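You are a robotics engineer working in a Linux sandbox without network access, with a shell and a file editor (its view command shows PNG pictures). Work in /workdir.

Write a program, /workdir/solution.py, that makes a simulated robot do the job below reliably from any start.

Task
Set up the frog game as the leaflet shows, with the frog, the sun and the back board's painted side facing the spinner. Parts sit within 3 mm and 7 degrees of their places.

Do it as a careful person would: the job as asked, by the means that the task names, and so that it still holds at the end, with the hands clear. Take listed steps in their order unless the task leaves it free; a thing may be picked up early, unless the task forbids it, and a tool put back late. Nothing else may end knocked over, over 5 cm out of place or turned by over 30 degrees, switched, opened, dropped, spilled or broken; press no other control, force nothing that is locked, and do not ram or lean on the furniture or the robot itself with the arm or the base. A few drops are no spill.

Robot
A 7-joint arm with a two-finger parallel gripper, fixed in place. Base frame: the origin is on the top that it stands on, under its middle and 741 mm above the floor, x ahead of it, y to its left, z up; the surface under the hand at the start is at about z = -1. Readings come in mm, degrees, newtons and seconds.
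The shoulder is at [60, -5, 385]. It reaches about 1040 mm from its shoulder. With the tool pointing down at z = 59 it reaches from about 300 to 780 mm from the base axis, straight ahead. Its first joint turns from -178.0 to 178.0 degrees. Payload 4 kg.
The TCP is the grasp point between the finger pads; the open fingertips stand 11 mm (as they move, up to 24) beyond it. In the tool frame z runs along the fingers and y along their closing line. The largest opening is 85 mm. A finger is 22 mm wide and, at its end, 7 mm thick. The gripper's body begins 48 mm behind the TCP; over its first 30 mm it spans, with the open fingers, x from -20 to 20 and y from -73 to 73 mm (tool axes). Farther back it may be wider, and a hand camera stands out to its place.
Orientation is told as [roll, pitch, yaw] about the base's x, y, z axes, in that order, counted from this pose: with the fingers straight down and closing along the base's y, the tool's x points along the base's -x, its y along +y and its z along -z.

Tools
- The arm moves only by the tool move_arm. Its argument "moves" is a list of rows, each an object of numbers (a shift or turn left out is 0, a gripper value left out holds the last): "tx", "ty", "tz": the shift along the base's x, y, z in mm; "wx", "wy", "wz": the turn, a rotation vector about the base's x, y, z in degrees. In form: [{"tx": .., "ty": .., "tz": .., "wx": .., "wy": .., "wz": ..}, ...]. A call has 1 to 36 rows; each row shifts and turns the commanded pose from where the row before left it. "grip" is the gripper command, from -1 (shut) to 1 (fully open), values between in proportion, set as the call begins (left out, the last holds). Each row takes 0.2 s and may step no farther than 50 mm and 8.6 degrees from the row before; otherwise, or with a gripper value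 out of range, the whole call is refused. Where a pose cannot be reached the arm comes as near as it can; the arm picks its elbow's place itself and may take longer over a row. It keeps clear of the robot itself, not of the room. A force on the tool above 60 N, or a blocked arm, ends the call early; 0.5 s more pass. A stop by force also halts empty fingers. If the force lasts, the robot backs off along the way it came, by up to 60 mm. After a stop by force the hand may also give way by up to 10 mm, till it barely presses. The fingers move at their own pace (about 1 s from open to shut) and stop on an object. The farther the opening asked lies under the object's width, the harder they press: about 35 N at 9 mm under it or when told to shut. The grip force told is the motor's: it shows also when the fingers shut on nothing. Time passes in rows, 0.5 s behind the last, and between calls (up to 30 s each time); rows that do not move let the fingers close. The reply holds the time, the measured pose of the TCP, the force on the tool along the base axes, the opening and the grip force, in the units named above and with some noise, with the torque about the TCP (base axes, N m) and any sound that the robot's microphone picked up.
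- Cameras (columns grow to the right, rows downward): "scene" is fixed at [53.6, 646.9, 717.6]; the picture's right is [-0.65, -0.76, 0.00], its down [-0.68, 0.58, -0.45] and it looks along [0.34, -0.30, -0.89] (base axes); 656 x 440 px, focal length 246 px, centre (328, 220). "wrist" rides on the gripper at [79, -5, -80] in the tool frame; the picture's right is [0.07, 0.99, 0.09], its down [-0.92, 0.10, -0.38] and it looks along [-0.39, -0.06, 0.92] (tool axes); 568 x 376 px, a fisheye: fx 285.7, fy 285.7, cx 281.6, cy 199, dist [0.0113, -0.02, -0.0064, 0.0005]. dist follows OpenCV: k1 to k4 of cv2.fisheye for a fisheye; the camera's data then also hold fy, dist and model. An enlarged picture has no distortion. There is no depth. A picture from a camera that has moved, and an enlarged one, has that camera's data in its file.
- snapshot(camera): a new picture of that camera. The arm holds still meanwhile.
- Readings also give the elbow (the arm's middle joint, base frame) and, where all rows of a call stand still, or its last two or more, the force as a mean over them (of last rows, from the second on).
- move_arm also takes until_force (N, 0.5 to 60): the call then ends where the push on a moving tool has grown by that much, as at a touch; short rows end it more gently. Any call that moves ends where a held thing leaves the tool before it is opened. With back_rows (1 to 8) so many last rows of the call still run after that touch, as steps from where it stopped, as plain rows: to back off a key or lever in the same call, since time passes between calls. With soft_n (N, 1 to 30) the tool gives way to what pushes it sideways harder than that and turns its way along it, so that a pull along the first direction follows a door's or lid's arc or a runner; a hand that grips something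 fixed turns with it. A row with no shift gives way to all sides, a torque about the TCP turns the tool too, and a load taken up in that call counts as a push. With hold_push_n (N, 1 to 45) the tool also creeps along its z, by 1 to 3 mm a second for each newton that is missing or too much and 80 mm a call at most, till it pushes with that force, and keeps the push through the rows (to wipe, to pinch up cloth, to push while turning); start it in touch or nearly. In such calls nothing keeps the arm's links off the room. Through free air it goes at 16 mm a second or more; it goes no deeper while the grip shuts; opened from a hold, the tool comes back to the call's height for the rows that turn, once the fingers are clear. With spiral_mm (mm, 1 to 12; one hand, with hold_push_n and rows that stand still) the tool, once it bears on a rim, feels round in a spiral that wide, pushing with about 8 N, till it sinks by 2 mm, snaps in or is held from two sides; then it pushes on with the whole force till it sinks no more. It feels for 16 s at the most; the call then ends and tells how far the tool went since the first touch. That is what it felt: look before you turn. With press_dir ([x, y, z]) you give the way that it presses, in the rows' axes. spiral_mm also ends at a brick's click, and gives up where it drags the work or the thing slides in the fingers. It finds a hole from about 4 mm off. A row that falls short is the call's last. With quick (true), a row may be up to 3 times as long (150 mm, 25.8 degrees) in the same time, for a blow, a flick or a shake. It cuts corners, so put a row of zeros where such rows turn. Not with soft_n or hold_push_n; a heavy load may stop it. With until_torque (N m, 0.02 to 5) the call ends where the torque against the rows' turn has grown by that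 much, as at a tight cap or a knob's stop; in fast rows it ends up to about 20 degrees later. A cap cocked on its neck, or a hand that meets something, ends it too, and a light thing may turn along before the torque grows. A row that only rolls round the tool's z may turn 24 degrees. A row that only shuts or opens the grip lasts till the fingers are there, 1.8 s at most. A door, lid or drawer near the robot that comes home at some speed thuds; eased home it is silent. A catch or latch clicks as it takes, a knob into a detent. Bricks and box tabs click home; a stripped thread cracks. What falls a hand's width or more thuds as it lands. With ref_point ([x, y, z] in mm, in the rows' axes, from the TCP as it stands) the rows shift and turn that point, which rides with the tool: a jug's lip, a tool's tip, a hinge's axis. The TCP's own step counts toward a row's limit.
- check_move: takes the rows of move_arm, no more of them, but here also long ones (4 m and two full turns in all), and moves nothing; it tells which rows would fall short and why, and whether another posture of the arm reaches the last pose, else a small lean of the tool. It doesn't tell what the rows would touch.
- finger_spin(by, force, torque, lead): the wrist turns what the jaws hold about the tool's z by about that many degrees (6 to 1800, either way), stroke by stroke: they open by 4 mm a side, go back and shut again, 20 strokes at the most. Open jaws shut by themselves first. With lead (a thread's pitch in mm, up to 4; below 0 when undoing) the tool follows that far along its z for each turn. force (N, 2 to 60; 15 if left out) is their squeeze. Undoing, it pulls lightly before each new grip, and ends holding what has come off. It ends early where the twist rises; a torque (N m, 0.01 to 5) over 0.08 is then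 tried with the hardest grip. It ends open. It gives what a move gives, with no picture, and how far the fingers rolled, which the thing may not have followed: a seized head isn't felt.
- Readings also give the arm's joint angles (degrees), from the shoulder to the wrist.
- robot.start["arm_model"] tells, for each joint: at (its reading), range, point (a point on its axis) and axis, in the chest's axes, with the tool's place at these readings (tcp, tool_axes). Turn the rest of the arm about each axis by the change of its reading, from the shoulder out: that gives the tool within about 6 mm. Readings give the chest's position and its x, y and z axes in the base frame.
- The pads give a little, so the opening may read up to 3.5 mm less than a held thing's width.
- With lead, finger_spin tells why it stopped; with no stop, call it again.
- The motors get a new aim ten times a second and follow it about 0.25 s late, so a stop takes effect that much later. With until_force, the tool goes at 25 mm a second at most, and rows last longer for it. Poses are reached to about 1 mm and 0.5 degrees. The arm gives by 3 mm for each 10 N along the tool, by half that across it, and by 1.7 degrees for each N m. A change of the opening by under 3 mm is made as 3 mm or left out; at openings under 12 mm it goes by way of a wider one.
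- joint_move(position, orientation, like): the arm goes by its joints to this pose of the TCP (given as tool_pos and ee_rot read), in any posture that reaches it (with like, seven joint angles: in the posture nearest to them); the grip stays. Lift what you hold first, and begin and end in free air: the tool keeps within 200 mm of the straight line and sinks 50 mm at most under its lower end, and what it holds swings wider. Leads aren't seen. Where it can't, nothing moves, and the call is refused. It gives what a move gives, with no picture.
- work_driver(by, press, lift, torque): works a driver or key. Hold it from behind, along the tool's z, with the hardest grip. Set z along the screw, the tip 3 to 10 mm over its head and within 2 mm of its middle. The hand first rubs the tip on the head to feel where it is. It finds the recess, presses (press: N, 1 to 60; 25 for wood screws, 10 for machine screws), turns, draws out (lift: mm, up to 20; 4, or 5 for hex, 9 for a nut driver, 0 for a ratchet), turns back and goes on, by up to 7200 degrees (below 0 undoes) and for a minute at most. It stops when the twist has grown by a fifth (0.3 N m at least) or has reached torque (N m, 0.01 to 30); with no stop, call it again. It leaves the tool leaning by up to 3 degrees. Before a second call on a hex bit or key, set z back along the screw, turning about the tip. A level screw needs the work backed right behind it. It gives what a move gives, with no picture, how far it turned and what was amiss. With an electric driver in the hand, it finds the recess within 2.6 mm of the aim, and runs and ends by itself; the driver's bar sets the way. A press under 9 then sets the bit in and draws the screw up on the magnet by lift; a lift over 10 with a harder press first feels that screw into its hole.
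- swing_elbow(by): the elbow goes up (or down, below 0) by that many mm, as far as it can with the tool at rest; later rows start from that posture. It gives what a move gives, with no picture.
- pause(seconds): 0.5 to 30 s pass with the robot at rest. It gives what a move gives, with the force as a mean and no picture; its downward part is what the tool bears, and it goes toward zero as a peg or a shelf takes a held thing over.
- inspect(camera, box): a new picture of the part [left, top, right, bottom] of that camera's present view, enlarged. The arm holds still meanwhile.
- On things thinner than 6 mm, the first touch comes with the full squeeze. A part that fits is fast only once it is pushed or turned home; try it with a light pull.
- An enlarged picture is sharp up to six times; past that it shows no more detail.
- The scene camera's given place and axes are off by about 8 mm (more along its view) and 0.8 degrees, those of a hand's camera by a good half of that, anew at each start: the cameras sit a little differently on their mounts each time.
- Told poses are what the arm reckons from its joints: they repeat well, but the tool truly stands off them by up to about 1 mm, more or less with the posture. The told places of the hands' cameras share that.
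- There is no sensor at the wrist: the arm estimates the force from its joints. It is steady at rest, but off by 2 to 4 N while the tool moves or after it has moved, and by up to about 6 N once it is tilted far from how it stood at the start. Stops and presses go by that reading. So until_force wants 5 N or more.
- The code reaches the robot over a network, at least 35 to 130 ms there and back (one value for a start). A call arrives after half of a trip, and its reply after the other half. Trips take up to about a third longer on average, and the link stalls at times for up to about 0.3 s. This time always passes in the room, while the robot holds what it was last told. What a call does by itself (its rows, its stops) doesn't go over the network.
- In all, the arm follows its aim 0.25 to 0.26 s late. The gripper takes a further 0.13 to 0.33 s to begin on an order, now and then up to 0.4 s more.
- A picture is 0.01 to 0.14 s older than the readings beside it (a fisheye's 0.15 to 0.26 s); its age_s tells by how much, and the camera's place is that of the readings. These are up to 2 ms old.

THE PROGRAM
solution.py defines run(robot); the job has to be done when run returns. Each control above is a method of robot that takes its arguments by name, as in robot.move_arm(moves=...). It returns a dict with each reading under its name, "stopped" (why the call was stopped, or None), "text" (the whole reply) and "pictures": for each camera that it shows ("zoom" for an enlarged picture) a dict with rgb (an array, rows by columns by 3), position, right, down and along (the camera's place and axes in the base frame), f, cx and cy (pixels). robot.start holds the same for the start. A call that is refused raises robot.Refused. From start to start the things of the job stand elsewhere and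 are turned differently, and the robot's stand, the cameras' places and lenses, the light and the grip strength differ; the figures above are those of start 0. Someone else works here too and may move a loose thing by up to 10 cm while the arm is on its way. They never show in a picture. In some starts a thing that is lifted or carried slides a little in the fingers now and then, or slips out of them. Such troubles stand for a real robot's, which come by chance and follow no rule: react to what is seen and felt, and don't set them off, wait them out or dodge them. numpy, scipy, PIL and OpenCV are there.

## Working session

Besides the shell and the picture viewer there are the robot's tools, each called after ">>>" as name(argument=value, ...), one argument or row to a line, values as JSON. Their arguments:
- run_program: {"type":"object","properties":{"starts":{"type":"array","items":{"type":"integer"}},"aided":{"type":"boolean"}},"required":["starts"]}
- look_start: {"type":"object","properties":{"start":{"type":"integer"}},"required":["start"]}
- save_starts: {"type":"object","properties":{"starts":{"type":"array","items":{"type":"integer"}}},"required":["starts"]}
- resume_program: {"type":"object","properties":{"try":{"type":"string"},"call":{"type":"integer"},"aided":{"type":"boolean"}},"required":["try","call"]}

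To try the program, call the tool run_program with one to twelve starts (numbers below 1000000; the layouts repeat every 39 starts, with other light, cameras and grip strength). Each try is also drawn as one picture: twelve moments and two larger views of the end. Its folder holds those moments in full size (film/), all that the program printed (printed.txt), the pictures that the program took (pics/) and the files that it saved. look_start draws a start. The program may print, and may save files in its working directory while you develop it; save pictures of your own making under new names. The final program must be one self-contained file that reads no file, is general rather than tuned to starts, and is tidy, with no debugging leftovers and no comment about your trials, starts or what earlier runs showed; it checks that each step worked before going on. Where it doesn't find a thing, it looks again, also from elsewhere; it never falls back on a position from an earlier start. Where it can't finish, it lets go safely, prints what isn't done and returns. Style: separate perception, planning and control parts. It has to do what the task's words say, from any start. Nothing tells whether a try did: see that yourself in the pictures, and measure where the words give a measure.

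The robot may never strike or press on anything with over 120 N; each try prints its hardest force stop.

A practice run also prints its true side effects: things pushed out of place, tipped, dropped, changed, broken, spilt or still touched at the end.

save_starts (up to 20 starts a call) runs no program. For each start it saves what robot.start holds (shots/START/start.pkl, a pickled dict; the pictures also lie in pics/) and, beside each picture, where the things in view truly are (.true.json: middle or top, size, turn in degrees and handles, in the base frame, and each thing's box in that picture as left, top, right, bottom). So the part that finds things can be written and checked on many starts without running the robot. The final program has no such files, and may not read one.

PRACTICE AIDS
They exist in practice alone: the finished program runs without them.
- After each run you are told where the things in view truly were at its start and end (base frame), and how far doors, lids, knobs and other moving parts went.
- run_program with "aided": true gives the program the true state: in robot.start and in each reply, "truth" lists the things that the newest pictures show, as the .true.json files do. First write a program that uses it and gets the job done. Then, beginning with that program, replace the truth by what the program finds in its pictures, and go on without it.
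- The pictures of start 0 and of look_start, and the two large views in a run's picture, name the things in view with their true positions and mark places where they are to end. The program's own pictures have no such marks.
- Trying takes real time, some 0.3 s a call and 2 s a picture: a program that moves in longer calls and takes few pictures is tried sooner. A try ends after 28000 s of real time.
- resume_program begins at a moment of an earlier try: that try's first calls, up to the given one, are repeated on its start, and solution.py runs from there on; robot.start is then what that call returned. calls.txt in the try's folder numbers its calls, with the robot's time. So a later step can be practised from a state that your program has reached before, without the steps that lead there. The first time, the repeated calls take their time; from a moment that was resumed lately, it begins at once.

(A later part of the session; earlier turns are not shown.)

```bash
cd /workdir && cat src/60_arm.py src/65_scout.py src/40_motion.py
```

```text
# ======================================================================================
# Control: the arm
# ======================================================================================

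def row_between(start, end):
    step = np.r_[end[:3, 3] - start[:3, 3], rotvec(end @ inverse(start))]
    return dict(zip(("tx", "ty", "tz", "wx", "wy", "wz"), map(float, step)))


def rows_through(poses, stride):
    """Rows along a chain of poses, at most stride mm each, that start and end gently."""
    lengths = [max(mm / stride, degrees / 8.0, 1e-6)
               for mm, degrees in map(difference, poses, poses[1:])]
    marks = np.r_[0, np.cumsum(lengths)]
    paces = np.ones(int(np.ceil(marks[-1])))
    if marks[-1] > 1 and stride > 8:
        paces = np.r_[0.25, 0.6, paces[1:], 0.6, 0.25]
    stops = [poses[0]]
    for mark in np.cumsum(paces) / paces.sum() * marks[-1]:
        i = min(np.searchsorted(marks, mark) - 1, len(lengths) - 1)
        whole = np.array(list(row_between(poses[i], poses[i + 1]).values()))
        stops.append(moved(poses[i], whole * (mark - marks[i]) / lengths[i]))
    return list(map(row_between, stops, stops[1:]))


STILL = {"tx": 0.0}


class Arm:
    """Moves the robot and keeps its latest readings."""

    def __init__(self, robot):
        self.robot = robot
        self.held = self.grasp = None
        self.settled = True
        self.read(robot.start)
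        self.camera = HandCamera(robot.start["pictures"]["wrist"], self.tool)

    def read(self, reply):
        turned = Rotation.from_euler("xyz", reply["ee_rot"], degrees=True).as_rotvec(degrees=True)
        self.tool = nudge(np.r_[reply["tool_pos"], turned]) @ FINGERS_DOWN
        self.gap = reply["finger_gap"]
        self.joints = np.array(reply["joint angles"])
        self.stopped = reply["stopped"]
        if self.held and ("left the tool" in (self.stopped or "") or self.gap < 1.0):
            self.held.last_seen = self.carried()[0].middle
            self.held = None
            raise StepFailed("it slipped out of the fingers")

    def hand(self):
        return hand_shape(round(self.gap)), self.tool

    def carried(self):
        """The held part as a thing at its present place, in a list that may be empty."""
        return [Thing(self.held.shape, self.tool @ self.grasp.hold)] if self.held else []

    def load(self):
        """The shapes that move with the tool, and their poses in its frame."""
        held = [(self.held.shape, self.grasp.hold)] if self.held else []
        return [(self.hand()[0], np.eye(4))] + held

    def send(self, rows, **options):
        self.settled = False
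        for first in range(0, len(rows), 36):
            self.read(self.robot.move_arm(moves=rows[first:first + 36], **options))
            if self.stopped:
                break

    def follow(self, poses, stride=40.0):
        """Goes through free air along the poses, and checks that the tool arrives."""
        self.send(rows_through([self.tool, *poses], stride))
        distance, angle = difference(self.tool, poses[-1])
        if self.stopped or distance > 8 or angle > 4:
            raise StepFailed(f"a move ended {distance:.0f} mm and {angle:.0f} degrees short"
                             f" ({self.stopped or 'out of reach'})")

    def can_follow(self, *legs):
        """Whether the arm can go along chains of poses, one after the other."""
        stops = [self.tool]
        for leg in legs:
            stops += leg[::-1 - len(leg) // 17][::-1]
        try:
            reply = self.robot.check_move(moves=list(map(row_between, stops, stops[1:])))
        except self.robot.Refused:
            return False
        return "would fall short" not in reply

    def feel(self, goal, force, stride=5.0):
        """Goes straight towards a pose till the tool meets a force; tells whether it met it."""
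        self.send(rows_through([self.tool, goal], stride), until_force=force)
        return self.stopped is not None

    def trim(self, goal):
        """Takes out what friction in the joints leaves of the way to a pose."""
        for _ in range(4):
            if np.hypot(*(goal - self.tool)[:2, 3]) < 0.45 and difference(self.tool, goal)[1] < 0.5:
                break
            self.send([{name: 0.5 * step for name, step in row_between(self.tool, goal).items()}])

    def search_hole(self, force):
        """Presses the held part down and feels round for its hole."""
        self.send([STILL] * 2, hold_push_n=force, spiral_mm=4.5, press_dir=[0, 0, -1])

    def wipe(self, goal):
        """Goes to a pose while pressing down lightly."""
        self.send([STILL] * 3 + rows_through([self.tool, goal], 5), hold_push_n=7, press_dir=[0, 0, -1])

    def unwind(self, goal):
        """Goes by the joints to a pose in free air, in the elbow-up posture, if there is a way."""
        angles = Rotation.from_matrix((goal @ FINGERS_DOWN)[:3, :3]).as_euler("xyz", degrees=True)
        self.settled = False
        with contextlib.suppress(self.robot.Refused):
            self.read(self.robot.joint_move(position=goal[:3, 3].tolist(), orientation=angles.tolist(),
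                                            like=posture(goal).tolist()))

    def rise(self, height):
        """Goes straight up to a height, drawing in if the arm is too short."""
        polar = to_polar(self.tool)
        if polar[2] < height - 1:
            way = polar_steps([polar, np.r_[polar[:2], height, polar[3:]]])
            self.send(rows_through([self.tool, *way], 30))

    def relax(self, bearing):
        """Goes high above the table, with all joints near the middle of their ranges."""
        self.rise(400)
        self.unwind(from_polar([500, bearing, 480, 0, 0, 0]))

    def open(self, gap):
        self.held = None
        if abs(gap - self.gap) > 1:
            self.send([STILL], grip=float(np.clip(2 * gap / OPEN - 1, -1, 1)))

    def shut(self):
        self.send([STILL], grip=-1.0)

    def picture(self, points):
        """An enlarged picture that takes in the points, once the arm is at rest."""
        if not self.settled:
            self.read(self.robot.pause(seconds=0.5))
            self.settled = True
        frame = self.camera.frame(apply(inverse(self.tool), points))
        return View(self.robot.inspect(camera="wrist", box=frame)["pictures"]["zoom"],
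                    self.camera, self.gap)


# ======================================================================================
# Control: looking around
# ======================================================================================

# Views of the deck that tell the camera's mounting: spin, bearing and slant of sight, distance.
CALIBRATION_VIEWS = [(-130, 0, 0, 400), (-65, 90, 25, 250), (0, 0, 20, 420),
                     (0, 180, 28, 260), (65, -90, 25, 380), (130, 0, 0, 240)]


def ball(centre, radius):
    return ellipsoid(centre, (radius,) * 3)


class Scout:
    """Takes the hand camera to where it sees things, and keeps the scene up to date."""

    def __init__(self, arm, scene):
        self.arm, self.scene = arm, scene

    def look_from(self, tools, points):
        """A picture of the points from the first of the tool poses that the arm can get to."""
        arm, things = self.arm, self.scene.things()
        for tool in tools:
            way = route(arm.tool, tool, arm.load(), things)
            if arm.can_follow(way):
                arm.follow(way)
                if abs(arm.joints[2]) > 25 and not arm.held and clearance(*arm.hand(), things, 70) >= 70:
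                    arm.unwind(tool)
                return arm.picture(points)
        raise StepFailed("the arm cannot get to a place to look from")

    def look_at(self, target, radius, distance, sight, **options):
        tools = (viewpoint(self.arm.tool, self.arm.camera.mount, target, radius, distance * farther,
                           unit(sight - steeper * UP), self.scene.things(), **options)
                 for farther, steeper in ((1.0, 0), (1.0, 1), (1.25, 4)))
        return self.look_from(tools, ball(target, radius))

    def explore(self):
        """Finds the deck, the camera's mounting, the leaflet, the trays and the parts."""
        arm, scene = self.arm, self.scene
        arm.open(OPEN)
        for bearing in (25, -10, 60, 25, -60, 110):
            arm.relax(bearing)
            with contextlib.suppress(StepFailed):
                self.measure_deck(arm.picture(ball(arm.tool[:3, 3] * [0.9, 0.9, 0], 400)))
                self.find_leaflet()
                sweeps = {tray: self.sweep(tray.middle) for tray in scene.trays.values()}
                arm.camera.palette = Palette(sweeps)
                for tray, views in sweeps.items():
                    self.find_tray(tray, views)
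                return
        raise StepFailed("the game is nowhere to be seen")

    def measure_deck(self, overview):
        """Looks at the deck that an overview shows from all round, and so calibrates the camera."""
        scene = self.scene
        sighting = sight_deck(overview, self.arm.tool[:3, 3] * [1, 1, 0] + UP * 50, 600)
        if sighting is None:
            raise StepFailed("the deck is not in sight")
        scene.unseen.pose = sighting.pose
        middle = sighting.pose[:3, 3]
        sightings = []
        for spin, side, slant, distance in CALIBRATION_VIEWS:
            sight = slanted(heading(middle - SHOULDER) + side, slant)
            view = self.look_at(middle, 150, distance, sight, spin=spin, slack=False)
            sightings.append(sight_deck(view, middle, 320))
        sightings = [sighting for sighting in sightings if sighting]
        if len(sightings) < len(CALIBRATION_VIEWS) - 1:
            raise StepFailed("the deck shows in too few views")
        error, pose, scale, fit = calibrate(sightings)
        if fit.support < 0.78:
            raise StepFailed("the views of the deck do not agree")
        self.arm.camera.error = self.arm.camera.error @ error
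        scene.furnish(pose, scale)

    def find_leaflet(self):
        scene = self.scene
        views = [self.look_at(apply(scene.ground, [25, 200, 120]), 330, 480,
                              slanted(heading(scene.ground[:3, 1]) + side, 35), spin=0) for side in (20, -20)]
        scene.leaflet.pose = spot_outline(views, LEAFLET_FACE, scene.ground @ shift(25, 150), [scene.deck])
        scene.unseen.pose = None

    def match_deck(self, view, guess):
        """Takes the deck's pose from a view, if that shows it near a guess; tells whether it does."""
        scene = self.scene
        pose, fit = fit_deck([view], guess, scene.scale, scene.blockers(scene.deck) + self.arm.carried())
        matched = fit.support > 0.75 and fit.coverage > 0.25
        if matched:
            scene.move_deck(pose)
        return matched

    def glance_at_deck(self):
        """Looks at the deck from where the hand is; tells whether it shows at about its last place."""
        pose = self.scene.deck.pose
        return self.match_deck(self.arm.picture(apply(pose, RIMS * self.scene.scale * 1.08)), pose)

    def find_deck(self):
        """Brings the deck's pose up to date, from where the hand is if that will do."""
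        if self.glance_at_deck():
            return
        middle = self.scene.deck.pose[:3, 3]
        for aside in [(0, 0), *ring(3) * 170]:
            view = self.look_at(middle + [*aside, 0], 300, 380, -UP)
            if self.match_deck(view, spot_deck(view, middle, 360, [self.scene.scale])[0]):
                return
        raise StepFailed("the deck is no longer to be seen")

    def find_tray(self, tray, views, wanted=None):
        """Brings a tray's pose, and the parts on it, up to date."""
        scene = self.scene
        self.take_stock(views, tray.middle, wanted)
        tray.pose = spot_outline(views, TRAY_TOP * scene.scale, tray.pose, scene.blockers())

    def sweep(self, middle):
        """Three views of the area around a point."""
        outward = heading(middle - SHOULDER)
        return [self.look_at(middle, 185, 350, slanted(outward + side, slant), spin=0)
                for side, slant in ((70, 26), (0, 0), (-70, 26))]

    def take_stock(self, views, middle, wanted=None):
        """Forgets the parts that have left an area, and finds the unknown ones in it.

        Only the wanted part is sought lying as well as standing.
        """
        scene = self.scene
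        for part in scene.parts:
            loose = part.pose is not None and part not in scene.filled.values()
            if loose and has_left(part, views, scene.blockers(part)):
                part.lose()
        floor = np.r_[middle[:2], scene.ground[2, 3]]
        for part, upright in [(part, True) for part in scene.parts] + [(wanted, False)]:
            if part is None or part.pose is not None:
                continue
            blockers = scene.blockers()
            for spot in paint_spots(views, part, floor - [230, 230, -6], floor + [230, 230, 160], blockers):
                quality, pose = locate(part, views, spot, blockers, upright)
                if quality > LIKELY and not scene.occupied(Thing(part.shape, pose)):
                    part.pose = pose
                    break

    def study(self, part, views=()):
        """Looks at a part from several sides to tell its exact pose; loses it if it is gone."""
        arm, scene, views = self.arm, self.scene, list(views)
        blockers = scene.blockers(part)
        while len(views) < 5:
            tools = fresh_viewpoint(arm.tool, arm.camera.mount, part, views, scene.things())
            views.append(self.look_from(tools, part.surroundings))
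            if len(views) < 2:
                continue
            quality, pose = relocate(part, views, blockers)
            if quality < 0.3 or (quality < 0.5 and len(views) > 2):
                break
            votes = front_votes(part, views, pose, scene.loose_things(part)) if part.kind.marks else 1.0
            strayed = np.linalg.norm(apply(pose, part.shape.middle) - part.middle) > 15
            part.pose = pose if votes >= 0 else pose @ turn(z=180)
            sided = abs(votes) > 0.35 or len(views) == 5
            if quality > (SURE if len(views) < 4 else LIKELY) and sided and not strayed:
                return
        part.lose()

    def find(self, part, views=()):
        """Makes sure of a part's pose; looks near its last place, then all round, if it is gone."""
        scene = self.scene
        if part.pose is not None:
            self.study(part, views)
        if part.pose is not None:
            return
        self.find_deck()
        start = scene.deck.middle if part.last_seen is None else part.last_seen
        tray = scene.support_of(start)
        for area in [tray] * (tray in scene.trays.values()) + scene.areas_around(start):
            if area is tray:
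                self.find_tray(tray, self.sweep(tray.middle), part)
            else:
                self.take_stock(self.sweep(area), area, part)
            if part.pose is not None:
                self.study(part)
            if part.pose is not None:
                return
        raise PartLost(f"the {part.kind.name} is nowhere to be seen")

    def review(self):
        """Checks that the parts which were seated still sit, and frees the seats of any others."""
        scene = self.scene
        self.find_deck()
        views = self.sweep(apply(scene.deck.pose, [0, 10, 25])) if scene.filled else []
        for seat, part in list(scene.filled.items()):
            pose, fit = settle_part(part, views, part.pose, scene.blockers(part))
            if quality_of(fit) < SURE or not scene.sits(pose, seat):
                self.study(part)
                if not scene.sits(part.pose, seat):
                    del scene.filled[seat]


# ======================================================================================
# Planning: reach, clearance, routes and viewpoints
# ======================================================================================

SHOULDER = np.array([60.0, 0.0, 385.0])
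UPPER_ARM, FOREARM, HAND = 420.8, 314.4, 309.5
WRIST_RANGE = (256.0, 727.0)
OPEN = 85


def wrist_of(tool):
    return tool[:3, 3] - HAND * tool[:3, 2] - SHOULDER


def posture(tool):
    """The joint angles for a tool pose, with the elbow up."""
    wrist = wrist_of(tool)
    cosine = (wrist @ wrist - UPPER_ARM ** 2 - FOREARM ** 2) / (2 * UPPER_ARM * FOREARM)
    elbow = np.arccos(np.clip(cosine, -1, 1))
    shoulder = (np.arctan2(np.hypot(*wrist[:2]), wrist[2])
                - np.arctan2(FOREARM * np.sin(elbow), UPPER_ARM + FOREARM * np.cos(elbow)))
    shoulder, elbow = np.degrees([shoulder, elbow])
    rest = turn(y=-shoulder - elbow) @ turn(z=-heading(wrist)) @ tool
    roll = (heading(rest[:3, 2]) + 90) % 180 - 90
    rest = turn(z=-roll) @ rest
    bend = heading([rest[2, 2], rest[0, 2]])
    spin = heading(-(turn(y=-bend) @ rest)[:3, 0])
    return np.array([heading(wrist), shoulder, 0.0, elbow, -roll, bend, -spin])


def strain(tool):
    """How awkward a tool pose is for the arm; infinite if it is out of reach."""
    stretch = np.linalg.norm(wrist_of(tool))
    if not WRIST_RANGE[0] <= stretch <= WRIST_RANGE[1]:
        return np.inf
    radius, bearing, *_, spin = np.abs(to_polar(tool))
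    roll, bend, last = np.abs(posture(tool)[4:])
    spin = max(spin, last)
    if bend > 108 or spin > 166 or bearing > 125:
        return np.inf
    return (max(0, stretch - 712) / 15 + max(0, 275 - stretch) / 25 + max(0, 220 - radius) / 40
            + max(0, spin - 135) / 20 + max(0, roll - 45) / 30)


def to_polar(tool):
    """Wrist radius, bearing, TCP height, sideways and inward lean, and spin.

    The last joint is in the middle of its range at spin 0, with the camera on the outer side.
    """
    wrist = wrist_of(tool)
    local = turn(z=-heading(wrist)) @ tool
    lean = swing(-UP, local[:3, 2])
    return np.r_[np.hypot(*wrist[:2]), heading(wrist), tool[2, 3], rotvec(lean)[:2],
                 heading((inverse(lean) @ local)[:3, 0])]


def attitude(bearing, sideways, inward, spin):
    return turn(z=bearing) @ turn(sideways, inward) @ turn(z=spin + 180) @ FINGERS_DOWN


def from_polar(polar):
    """The tool pose for polar values, with the wrist drawn into the arm's range."""
    radius, bearing, height = polar[:3]
    tool = attitude(bearing, *polar[3:])
    above = height - HAND * tool[2, 2] - SHOULDER[2]
    limits = np.sqrt(np.maximum(np.add(WRIST_RANGE, both(3)) ** 2 - above ** 2, 0))
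    tool[:3, 3] = SHOULDER + turn(z=bearing)[:3, 0] * np.clip(radius, *limits) + HAND * tool[:3, 2]
    tool[2, 3] = height
    return tool


def clearance(shape, pose, things, enough=40.0):
    """The least distance from a shape to any of the things, or enough if it is more."""
    least = enough
    for thing in things:
        relative = inverse(pose) @ thing.pose
        if thing.bulky:
            least = min(least, thing.shape.distance(shape, inverse(relative), least))
        else:
            least = min(least, shape.distance(thing.shape, relative, least))
    return least


def polar_steps(corners):
    """Tool poses in short steps along a chain of polar values."""
    poses = []
    for start, end in zip(corners, corners[1:]):
        count = int(np.ceil(np.max(np.abs(end - start) / [20, 2.5, 20, 6, 6, 8])))
        poses += [from_polar(start + (end - start) * (i + 1) / count) for i in range(count)]
    return poses


def route(start, goal, load, things, margin=10.0):
    """The lowest clear way between tool poses; load lists (shape, pose in the tool frame)."""
    def room(tool):
        return min(clearance(shape, tool @ pose, things, margin) for shape, pose in load)

    first, last = to_polar(start), to_polar(goal)
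    for level in np.arange(min(first[2], last[2]), max(first[2], last[2], 400) + 21, 15):
        over = [np.r_[polar[:2], max(level, polar[2]), polar[3:]] for polar in (first, last)]
        if all(room(tool) >= margin for tool in polar_steps(over)):
            return polar_steps([first, *over, last])[:-1] + [goal]
    raise StepFailed("there is no clear way for the hand")


def aimed(tool, mount, target, ray, distance):
    """The tool's attitude, placed so that its camera has the target along a ray of the tool."""
    placed = tool.copy()
    placed[:3, 3] = target - tool[:3, :3] @ (mount[:3, 3] + distance * unit(ray))
    return placed


def viewpoint(now, mount, target, radius, distance, sight, things, spin=None, slack=True):
    """A tool pose from which a ball is in clear view, about along the wanted line of sight.

    With slack, the ball may show off the middle of the picture, so the tool need not lean.
    """
    spread = np.degrees(np.arctan2(radius, distance))
    free = np.maximum([22 - spread, 42 - spread], 0) * slack
    bearing = heading(target - SHOULDER)
    spin = to_polar(now)[5] if spin is None else spin
    options = []
    for sideways, inward, more in itertools.product((0, -22, 22), (0, -12, -24, -36, -48, 12, 24),
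                                                    (0, -30, 30, -60, 60, -90, 90)):
        tool = attitude(bearing, sideways, inward, np.clip(spin + more, -150, 150))
        wanted = tool[:3, :3].T @ sight
        angles = np.clip(np.degrees(np.arctan2(wanted[:2], wanted[2])) + [10, 0], -free, free)
        ray = np.r_[np.tan(np.radians(angles - [10, 0])), 1]
        askew = angle_between(ray, wanted) / 3 + np.hypot(sideways, inward) / 20 + abs(more) / 30
        for farther in (1.0, 1.3, 1.7):
            options.append((askew + 8 * (farther - 1), aimed(tool, mount, target, ray, distance * farther)))
    best = (np.inf, None)
    for cost, tool in sorted(options, key=first_of):
        if cost >= best[0]:
            break
        cost += strain(tool)
        if cost < best[0] and clearance(hand_shape(OPEN), tool, things, 21) > 20:
            best = (cost, tool)
    if best[1] is None:
        raise StepFailed("there is no place to look from")
    return best[1]


def slanted(bearing, slant):
    """A line of sight that goes down, leaning towards a bearing."""
    return (turn(z=bearing) @ turn(y=-slant))[:3, :3] @ -UP
```

```bash
cd /workdir && cat src/10_models.py src/20_camera.py
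```

```text
# ======================================================================================
# Models: the game's pieces at their nominal size, and the hand
# ======================================================================================
# A part's origin is where it bears on its seat; z is up and its front looks along -y.

def box(xs, ys, zs, bevel=0.0):
    """Corners of a box between the given pairs of limits."""
    limits = np.sort(np.array([xs, ys, zs], float), axis=1)
    corners = []
    for axis in range(3 if bevel else 1):
        inset = limits + [bevel, -bevel]
        inset[axis] = limits[axis]
        corners += itertools.product(*inset)
    return np.array(corners)


def both(half):
    return -half, half


def prism(outline, thickness):
    """An outline of (x, z) pairs, drawn out along y."""
    return np.array([(x, y, z) for x, z in outline for y in both(thickness / 2)], float)


def ring(count):
    angles = np.arange(count) * 2 * np.pi / count
    return np.c_[np.cos(angles), np.sin(angles)]


def column(section, levels, x=0.0):
    """A section of (x, y) pairs, stacked at levels of (height, x factor, y factor)."""
    return np.array([(x + a * u, b * v, z) for z, a, b in levels for u, v in section], float)


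def ellipsoid(centre, radii, pitch=0.0):
    levels = [(np.sin(a), np.cos(a), np.cos(a)) for a in np.radians(np.arange(-81, 82, 18))]
    return apply(shift(*centre) @ turn(x=pitch), column(ring(20), levels) * radii)


SQUARE = [(1, 1), (-1, 1), (-1, -1), (1, -1)]
PEG = 13.0


def peg(section, half_x, half_y, x=0.0):
    return column(section, [(0, half_x, half_y), (3 - PEG, half_x, half_y),
                            (-PEG, half_x - 1.7, half_y - 1.7)], x)


class Shape:
    """A union of convex pieces. The first ones wear the thing's paint; the trim does not."""

    def __init__(self, painted, trim=(), pegs=(), scale=1.0):
        self.pieces = [np.asarray(p, float) * scale for p in (*painted, *trim, *pegs)]
        self.scale = scale
        self.painted = len(painted)
        self.unsunk = len(painted) + len(trim)
        self.corners = np.vstack(self.pieces)
        self.starts = np.cumsum([0] + [len(p) for p in self.pieces])
        self.bounds = np.array([(p.min(axis=0), p.max(axis=0)) for p in self.pieces])
        body = self.bounds[:self.painted]
        self.middle = (body.min(axis=(0, 1)) + body.max(axis=(0, 1))) / 2
        self.radius = np.linalg.norm(self.corners - self.middle, axis=1).max()

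    def planes(self):
        return [np.unique(ConvexHull(p).equations.round(4), axis=0) for p in self.pieces]

    def skin(self):
        """Points a few mm apart all over the surface."""
        points = []
        for piece in self.pieces:
            spacing = 2.5 if np.ptp(piece, axis=0).min() < 32 else 7.0
            cloud = []
            for a, b, c in piece[ConvexHull(piece).simplices]:
                count = int(max(np.linalg.norm([b - a, c - a, c - b], axis=1)) / spacing) + 1
                i, j = np.triu_indices(count + 1)
                cloud.append(a + np.outer(i, b - a) / count + np.outer(j - i, c - a) / count)
            cloud = np.vstack(cloud)
            points.append(cloud[np.unique(np.round(cloud / spacing), axis=0, return_index=True)[1]])
        return np.vstack(points)

    def resting(self, up):
        """The pose in which the shape touches a level top at the origin, with a direction of its own up."""
        pose = swing(up, UP) @ shift(*-self.middle)
        return raised(pose, -apply(pose, self.corners)[:, 2].min())

    def distance(self, other, pose, enough):
        """About how far another shape at a pose is from this one (below 0: inside), up to enough."""
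        corners = apply(pose, other.corners)
        apart = np.maximum(self.bounds[:, 0] - corners.max(axis=0),
                           corners.min(axis=0) - self.bounds[:, 1]).max(axis=1)
        near = np.flatnonzero(apart < enough)
        points = apply(pose, other.skin) if len(near) else None
        for index in near:
            (low, high), planes = self.bounds[index], self.planes[index]
            close = points[np.all((points > low - enough) & (points < high + enough), axis=1)]
            if len(close):
                enough = min(enough, (close @ planes[:, :3].T + planes[:, 3]).max(axis=1).min())
        return enough

    def hides(self, eye, points, margin):
        """Which points are out of the eye's sight behind the shape, grown by a margin."""
        hidden = np.zeros(len(points), bool)
        for planes in self.planes[:self.unsunk]:
            start = planes[:, :3] @ eye + planes[:, 3] - margin
            slope = (points - eye) @ planes[:, :3].T
            cross = -start / np.where(np.abs(slope) < 1e-9, 1e-9, slope)
            enter = np.where(slope < 0, cross, 0.0).max(axis=1)
            leave = np.where(slope < 0, 1.0, cross).min(axis=1)
            hidden |= (enter > 0) & (enter < np.minimum(leave, 1.0))
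        return hidden


@dataclass(eq=False)
class Thing:
    """A shape at its place in the base frame. A bulky one is a large, plain block."""
    shape: Shape
    pose: np.ndarray = None
    bulky: bool = False

    @property
    def middle(self):
        return apply(self.pose, self.shape.middle)

    @property
    def corners(self):
        return apply(self.pose, self.shape.corners)

    def hides(self, eye, points, margin=0.0):
        """Which points are out of the eye's sight behind this thing; what stands on it is not."""
        hidden = np.zeros(len(points), bool)
        beside = np.cross(unit(points - eye), self.middle - eye)
        near = np.linalg.norm(beside, axis=1) < self.shape.radius + margin
        if near.any():
            local = inverse(self.pose)
            hidden[near] = self.shape.hides(apply(local, eye), apply(local, points[near]),
                                            -1.5 if self.bulky else margin)
        return hidden


def frog_shape(scale):
    painted = [column(ring(28), [(0, 26, 32.5), (4.5, 26, 32.5)]),
               ellipsoid((0, 6.7, 20.3), (18.2, 24.9, 13.2), -27),
               ellipsoid((0, -16.2, 22), (19.1, 17, 3.2), 10),
               ellipsoid((0, -11, 38.2), (19, 17.8, 3.5), -32)]
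    for side in both(1):
        painted += [ellipsoid((side * 18.6, 11.2, 13.3), (6.8, 14.8, 9.1), -16),
                    ellipsoid((side * 10.9, -8.3, 43.7), (5.7, 5.7, 5.7)),
                    ellipsoid((side * 14, -16, 13), (3.6, 3.6, 10))]
    mouth = ellipsoid((0, -10, 30), (15, 13, 7))
    return Shape(painted, [mouth], [peg(ring(12), 4, 4, x) for x in both(14)], scale)


def post_shape(scale):
    painted = [box(both(7), both(8), (0, 26), 0.5)]
    for side in both(1):
        painted.append(np.vstack([box(both(7), (side * 2.9, side * 8), (25, 34.4), 0.5),
                                  box(both(7), (side * 5.3, side * 8), (34, 38.1), 0.5)]))
    return Shape(painted, [], [peg(SQUARE, 5, 5)], scale)


def spinner_shape(scale):
    blades = [apply(turn(x=a), box(both(23.5), both(18), both(1.5), 0.4)) for a in both(45)]
    axle = apply(turn(y=90), column(ring(12), [(z, 2.3, 2.3) for z in both(43.8)]))
    return Shape(blades, [axle], [], scale)


def bridge_shape(scale):
    def section(inner):
        return box((inner, 28.5), both(8), both(0.5), 0.5) * [1, 1, 0]

    inners = [19.6, 20, 21.3, 23.1, 23.7, 23.1, 21.3, 20, 19.6]
    arch = [apply(shift(z=11.8) @ turn(y=-22.5 * i), section(r)) for i, r in enumerate(inners)]
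    joints = [section(19.6), *arch, section(19.6) * [-1, 1, 1]]
    painted = [np.unique(np.vstack(pair), axis=0) for pair in zip(joints, joints[1:])]
    return Shape(painted, [], [peg(ring(12), 3.6, 3.6, x) for x in both(24)], scale)


def tenon():
    return peg(SQUARE, 7.8, 2.7) * [1, 1, -1]


def back_board_shape(scale):
    half = np.array([(110, 0), (110, 50), (76, 66), (30, 75.4)], float)
    inset = half - [(1, -1), (1, 0.6), (0.3, 1), (0.1, 1)]
    panel = np.vstack([prism(np.vstack([h, h * [-1, 1]]), t) for h, t in ((half, 11.7), (inset, 13.7))])
    return Shape([panel], [tenon() + [0, 0, 75.3]], [peg(SQUARE, 15, 4, x) for x in both(70)], scale)


def sun_shape(scale):
    centre = shift(z=39.5)
    ray = prism([(-5, 19), (5, 19), (0.4, 25.8), (-0.4, 25.8), (0, 0)], 8)
    painted = [box(both(14), both(7), (0, 15.8), 0.5), apply(centre, prism(ring(24) * 20, 8))]
    painted += [apply(centre @ turn(y=30 * i), ray) for i in range(12)]
    return Shape(painted, [], [], scale)


DECK_HALF = (130.0, 100.0)
DECK_HEIGHT = 55.0
TRAY_HEIGHT = 16.0
# The deck's holes, each mirrored in x: (x, y, radius) and (x, y, half length, half width).
ROUND_HOLES = [(103, 30, 15), (56, 18, 15), (89, -50, 15), (0, -60, 15),
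               (14, 18, 4.7), (65, -50, 4.3), (113, -50, 4.3)]
SQUARE_HOLES = [(70, 83, 15.7, 4.7), (33, -60, 5.7, 5.7)]


def deck_shape(scale):
    """The deck's origin is the middle of its top."""
    return Shape([box(both(DECK_HALF[0]), both(DECK_HALF[1]), (-DECK_HEIGHT, 0))], scale=scale)


def deck_rims():
    """Points on the rims of the deck's holes, and the way from each into its hole."""
    points, inward = [], []
    for x, y, radius in ROUND_HOLES:
        spokes = ring(24 if radius > 10 else 12)
        for mirrored in {x, -x}:
            points.append(spokes * radius + [mirrored, y])
            inward.append(-spokes)
    for (x, y, *half), side, spoke in itertools.product(SQUARE_HOLES, both(1), ring(4)):
        along = np.outer(np.linspace(-0.6, 0.6, 4), spoke[::-1])
        points.append((spoke + along) * half + [side * x, y])
        inward.append(np.tile(-spoke, (4, 1)))
    return tuple(np.pad(np.vstack(rows), ((0, 0), (0, 1))) for rows in (points, inward))


def rectangle(half_x, half_y):
    return np.pad(np.multiply(SQUARE, [half_x, half_y]), ((0, 0), (0, 1)))


TRAY_TOP = rectangle(90, 125) + [0, 0, TRAY_HEIGHT]
LEAFLET_FACE = apply(turn(x=60), rectangle(210, 152.5) + [0, 152.5, 0])


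def tray_shape(scale, holder):
    """A tray's origin is on the table; one of them bears a holder for the sun."""
    return Shape([np.vstack([TRAY_TOP, TRAY_TOP * [1, 1, 0]])],
                 [tenon() + [-25, 80, TRAY_HEIGHT]] * holder, scale=scale)


def leaflet_shape():
    """The room that the leaflet and its prop take up, from the middle of its lower edge."""
    room = np.vstack([LEAFLET_FACE, LEAFLET_FACE * [1, 1.3, 0]])
    return Shape([(room[:, None] + box(both(5), (-2, 8), (0, 3))).reshape(-1, 3)])


TABLE = Shape([box(both(1500), both(1500), (-200, 0))])
# Where the leaflet may stand, in the deck's frame, as long as it has not been seen.
UNSEEN = Shape([np.vstack([box((-300, 350), (90, 400), (-55, -54)), box((-300, 350), (225, 400), (200, 220))])])
STAND = Shape([box((-100, 142), (-120, 250), (0, 104)), column(ring(12), [(0, 60, 60), (450, 60, 60)], 60)])


def fingertip(gap):
    """How far the fingertips stand beyond the TCP: the fingers swing on parallel links."""
    return np.sqrt(57.5 ** 2 - (gap / 2 - 5.7) ** 2) - 33.0


@functools.lru_cache(maxsize=None)
def hand_shape(gap):
    """The hand in the tool frame, at an opening in whole mm."""
    tip, inner = fingertip(gap), gap / 2
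    finger = [np.vstack([box(both(11), (inner, inner + 7.5), (tip - 37.5, tip - 4)),
                         box(both(7.5), (inner, inner + 7.5), (tip - 1, tip))]),
              box(both(7.5), (inner + 2, inner + 13.5), (tip - 42, tip - 6)),
              np.vstack([box(both(14), (inner + 2, inner + 14), (tip - 50, tip - 38)),
                         box(both(14), (inner + 21, inner + 32), (tip - 57, tip - 47)),
                         box(both(14), (25, 61 + gap / 9), (-90, -60 - gap / 4))]),
              np.vstack([box(both(19.5), (inner + 2, inner + 13), (tip - 50, tip - 39)),
                         box(both(19.5), (7, 20), (-84, -72))])]
    body = [np.vstack([box(both(18), both(22), (-70, -62)),
                       column(ring(12), [(-86, 39, 44), (-135, 40, 44)])]),
            column(ring(12), [(-130, 47, 47), (-350, 52, 52)]),
            box((-72, -35), both(22), (-138, -88)),
            np.vstack([box((60, 108), both(24), (-118, -70)), box((35, 40), both(8), (-135, -120))]),
            box((40, 94), both(46), (-180, -143))]
    return Shape(finger + [piece * [1, -1, 1] for piece in finger] + body)


# ======================================================================================
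# Perception: pictures and edge fitting
# ======================================================================================

def camera_pose(picture):
    pose = shift(*picture["position"])
    axes = np.column_stack([picture[name] for name in ("right", "down", "along")])
    pose[:3, :3] = Rotation.from_matrix(axes).as_matrix()
    return pose


class HandCamera:
    """The wrist camera's lens, its told place on the tool, and the error of that place."""

    def __init__(self, picture, tool):
        self.told = inverse(tool) @ camera_pose(picture)
        self.error = np.eye(4)
        self.palette = None
        self.focal = picture["f"]
        self.centre = np.array([picture["cx"], picture["cy"]])
        self.distortion = picture["dist"]
        self.size = np.array(picture["rgb"].shape[1::-1])

    @property
    def mount(self):
        return self.told @ self.error

    def frame(self, points):
        """The box in the fisheye picture around points given in the tool frame."""
        rays = apply(inverse(self.mount), points).reshape(-1, 3)
        angle = np.minimum(np.arctan2(np.hypot(rays[:, 0], rays[:, 1]), rays[:, 2]), 0.78)
        bent = angle * (1 + sum(k * angle ** (2 * i + 2) for i, k in enumerate(self.distortion)))
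        pixels = self.centre + self.focal * bent[:, None] * unit(rays[:, :2])
        low = np.clip(pixels.min(axis=0), 0, self.size - 40)
        high = np.clip(pixels.max(axis=0), low + 40, self.size)
        return [float(v) for v in (*low, *high)]


class View:
    """An enlarged, distortion-free picture from the wrist camera."""

    def __init__(self, picture, camera, gap):
        self.rgb = picture["rgb"].astype(np.float32)
        self.focal = picture["f"]
        self.centre = np.array([picture["cx"], picture["cy"]]) - 0.5
        self.size = np.array(self.rgb.shape[1::-1])
        self.tool = camera_pose(picture) @ inverse(camera.told)
        self.camera = camera
        self.hand = Thing(hand_shape(round(gap)), self.tool)

    def paints(self):
        return self.camera.palette.paints(self)

    @property
    def pose(self):
        return self.tool @ self.camera.mount

    def pixels(self, rays):
        """Where points given in the camera's frame show."""
        return rays[..., :2] / np.maximum(rays[..., 2:], 1.0) * self.focal + self.centre

    def project(self, points):
        return self.pixels(apply(inverse(self.pose), points))

    def shows(self, rays, blockers=(), margin=1.5):
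        """Which points, given in the camera's frame, are in the picture and in plain sight."""
        pixels = self.pixels(rays)
        seen = np.all((pixels > 4) & (pixels < self.size - 5), axis=1) & (rays[:, 2] > 20)
        eye, points = self.pose[:3, 3], apply(self.pose, rays)
        for thing in [self.hand, *blockers]:
            seen[seen] = ~thing.hides(eye, points[seen], margin)
        return seen


def sample(image, pixels):
    """The image's values at a 2-D array of pixel positions."""
    pixels = pixels.astype(np.float32)
    return cv2.remap(image, pixels[..., 0], pixels[..., 1], cv2.INTER_LINEAR,
                     borderMode=cv2.BORDER_REPLICATE)


@dataclass
class Edges:
    """Model points, with the places and normals of the picture edges that were found for them."""
    points: np.ndarray
    pixels: np.ndarray
    normals: np.ndarray
    sought: int
    share: float


def trace(view, points, pixels, normals, seen, reach, strength):
    """Looks along the normal of each seen point, within a reach in pixels, for the best edge.

    strength(view, lines) rates every spot on the lines; 1 and more counts as an edge.
    """
    points, pixels, normals = points[seen], pixels[seen], normals[seen]
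    if not len(points):
        return Edges(points, pixels, normals, 0, 0.0)
    steps = np.arange(-np.ceil(reach) - 5, np.ceil(reach) + 5.1, 0.5)
    rating = strength(view, pixels[:, None] + steps[:, None] * normals[:, None])[:, 9:-9]
    steps = steps[10:-10]
    before, level, after = rating[:, :-2], rating[:, 1:-1], rating[:, 2:]
    peaks = (level >= before) & (level > after) & (level >= 1)
    best = np.argmax(peaks * np.sqrt(np.abs(level)) * np.exp(-0.7 * (steps / reach) ** 2), axis=1)
    found = peaks[np.arange(len(best)), best]
    before, level, after = (values[found, best[found]] for values in (before, level, after))
    offset = steps[best[found]] + 0.25 * (before - after) / (before - 2 * level + after)
    return Edges(points[found], pixels[found] + offset[:, None] * normals[found], normals[found],
                 len(points), seen.mean())


@dataclass
class Fit:
    """A fit's values, its counts of points, and how many whole outlines were in sight."""
    values: np.ndarray
    matched: int
    sought: int
    coverage: float

    @property
    def support(self):
        """The share of the visible outline that lies on picture edges."""
        return self.matched / max(self.sought, 12)


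def fit_edges(views, place, find, spreads, reaches):
    """Fits values so that a model's edges fall on those in the pictures.

    place(values, index) gives the model's pose in a view's camera frame, and find(view, pose,
    reach) the edges near it. The values start at 0 and are expected within their spreads; the
    search narrows through the reaches (mm).
    """
    spreads = np.asarray(spreads, float)
    values = np.zeros(len(spreads))

    def misses(trial, edges):
        rows = []
        for index, (view, found) in enumerate(zip(views, edges)):
            rays = apply(place(trial, index), found.points)
            rows.append(np.sum((view.pixels(rays) - found.pixels) * found.normals, axis=1))
        return np.concatenate(rows)

    for reach in reaches:
        edges, grain = [], []
        for index, view in enumerate(views):
            pose = place(values, index)
            edges.append(find(view, pose, reach))
            grain.append(apply(pose, edges[-1].points)[:, 2] / view.focal)
        grain = np.concatenate(grain)
        tolerance = np.maximum(0.5, 0.25 * reach / grain)
        for _ in range(3):
            miss = misses(values, edges)
            slopes = np.column_stack([(misses(values + step, edges) - miss) / 1e-3
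                                      for step in np.diag(spreads * 1e-3)])
            weighted = slopes.T * (0.1 / (tolerance ** 2 + miss ** 2))
            values = values - spreads * np.linalg.solve(weighted @ slopes + np.eye(len(values)),
                                                        weighted @ miss + values / spreads)
    close = np.abs(misses(values, edges)) < np.maximum(1.2, 0.5 / grain)
    return Fit(values, int(close.sum()), sum(found.sought for found in edges),
               sum(found.share for found in edges))


# ======================================================================================
# Perception: the deck
# ======================================================================================

RIMS, RIMS_INWARD = deck_rims()


def darkening(view, lines):
    light = sample(view.rgb, lines)[..., 1]
    return -gaussian_filter1d(light, 1.6, axis=1, order=1) / 1.2


def rim_edges(view, pose, reach, blockers=()):
    """The rims of the deck's holes; the pose includes the deck's scale."""
    pixels, along, across = (view.pixels(apply(pose, RIMS + 0.1 * step))
                             for step in (0, np.cross(RIMS_INWARD, UP), RIMS_INWARD))
    normals = unit((along - pixels)[:, ::-1] * [1, -1])
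    normals *= np.sign(np.sum(normals * (across - pixels), axis=1, keepdims=True))
    return trace(view, RIMS, pixels, normals, view.shows(apply(pose, RIMS), blockers),
                 max(2.5, reach * view.focal / max(pose[2, 3], 80)), darkening)


def scaled(scale):
    return np.diag([scale, scale, scale, 1.0])


def spot_deck(view, around, reach, scales):
    """The rough pose and scale that best explain the green in a picture, level with a point."""
    cell, half, low, height = 4.0, 50, around[:2] - reach, around[2]
    grid = np.dstack(np.meshgrid(*[np.arange(0, 2 * reach, cell)] * 2)) + low
    pixels = view.project(np.dstack([grid, np.full(grid.shape[:2], height)]))
    red, green, blue = np.moveaxis(np.log(sample(cv2.blur(view.rgb, (2, 2)), pixels) + 8), -1, 0)
    top = np.clip((green - red) / 0.25, 0, 1) * (green > blue - 0.15)
    top = (top * np.all((pixels > 0) & (pixels < view.size), axis=-1)).astype(np.float32)
    x, y = np.meshgrid(*[np.arange(-200.0, 201.0)] * 2)
    outside = np.maximum(np.abs(x) - DECK_HALF[0], np.abs(y) - DECK_HALF[1])
    pattern = np.select([outside < 0, outside < 18], [1.0, -1.5], 0.0).astype(np.float32)
    for hole_x, hole_y, radius in ROUND_HOLES:
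        pattern[np.hypot(np.abs(x) - hole_x, y - hole_y) < radius] = -3.0
    pattern = cv2.blur(pattern, (4, 4))
    best = (-np.inf, None, None)
    for scale, yaw in itertools.product(scales, range(0, 360, 4)):
        warp = turn(z=yaw)[:2, :2] * scale / cell
        template = cv2.warpAffine(pattern, np.c_[warp, half - warp @ [200, 200]], (2 * half + 1,) * 2)
        _, score, _, corner = cv2.minMaxLoc(cv2.matchTemplate(top, template / float(scale) ** 2, cv2.TM_CCORR))
        if score > best[0]:
            best = (score, shift(*(np.add(corner, half) * cell + low), height) @ turn(z=yaw), scale)
    return best[1:]


def fit_deck(views, pose, scale, blockers=(), spreads=(8, 8, 0.05, 0.001, 0.001, 4)):
    """The deck's pose near a guess, and the fit."""
    cameras = [inverse(view.pose) for view in views]
    fit = fit_edges(views, lambda values, i: cameras[i] @ moved(pose, values) @ scaled(scale),
                    functools.partial(rim_edges, blockers=blockers), spreads, (8, 5, 3, 1.5, 0.8))
    return moved(pose, fit.values), fit


@dataclass
class Sighting:
    """The deck's pose and scale as they seem in one view, and the rims seen in it."""
    view: View
    pose: np.ndarray
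    scale: float
    rims: Edges


def sight_deck(view, around, reach):
    """The deck in a view from a camera that is not yet calibrated, or None."""
    pose, scale = spot_deck(view, around, reach, np.arange(0.82, 1.2, 0.06))
    seeming, fit = fit_deck([view], pose, scale, spreads=(10, 10, 20, 2, 2, 5))
    if fit.support < 0.6 or fit.coverage < 0.4:
        return None
    return Sighting(view, pose, scale, rim_edges(view, inverse(view.pose) @ seeming @ scaled(scale), 0.8))


def calibrate(sightings):
    """Finds the camera's mounting error together with the deck's pose and scale.

    Each view may also be off a little by itself, as the arm's told poses are.
    """
    rims = {sighting.view: sighting.rims for sighting in sightings}
    cameras = [inverse(view.pose) for view in rims]
    pose, scale = sightings[0].pose, sightings[0].scale

    def placed(values):
        return moved(pose, np.r_[values[6:9], 0, 0, values[9]])

    def place(values, i):
        return (inverse(nudge(values[:6] + values[11 + 6 * i:17 + 6 * i])) @ cameras[i]
                @ placed(values) @ scaled(scale + values[10]))

    spreads = [10, 10, 20, 1.5, 1.5, 1.5, 30, 30, 30, 8, 0.2]
    spreads += [0.25, 0.25, 0.25, 0.06, 0.06, 0.06] * len(rims)
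    fit = fit_edges(list(rims), place, lambda view, *_: rims[view], spreads, (40, 20, 10, 5, 2, 1, 0.8))
    return nudge(fit.values[:6]), placed(fit.values), scale + fit.values[10], fit
```

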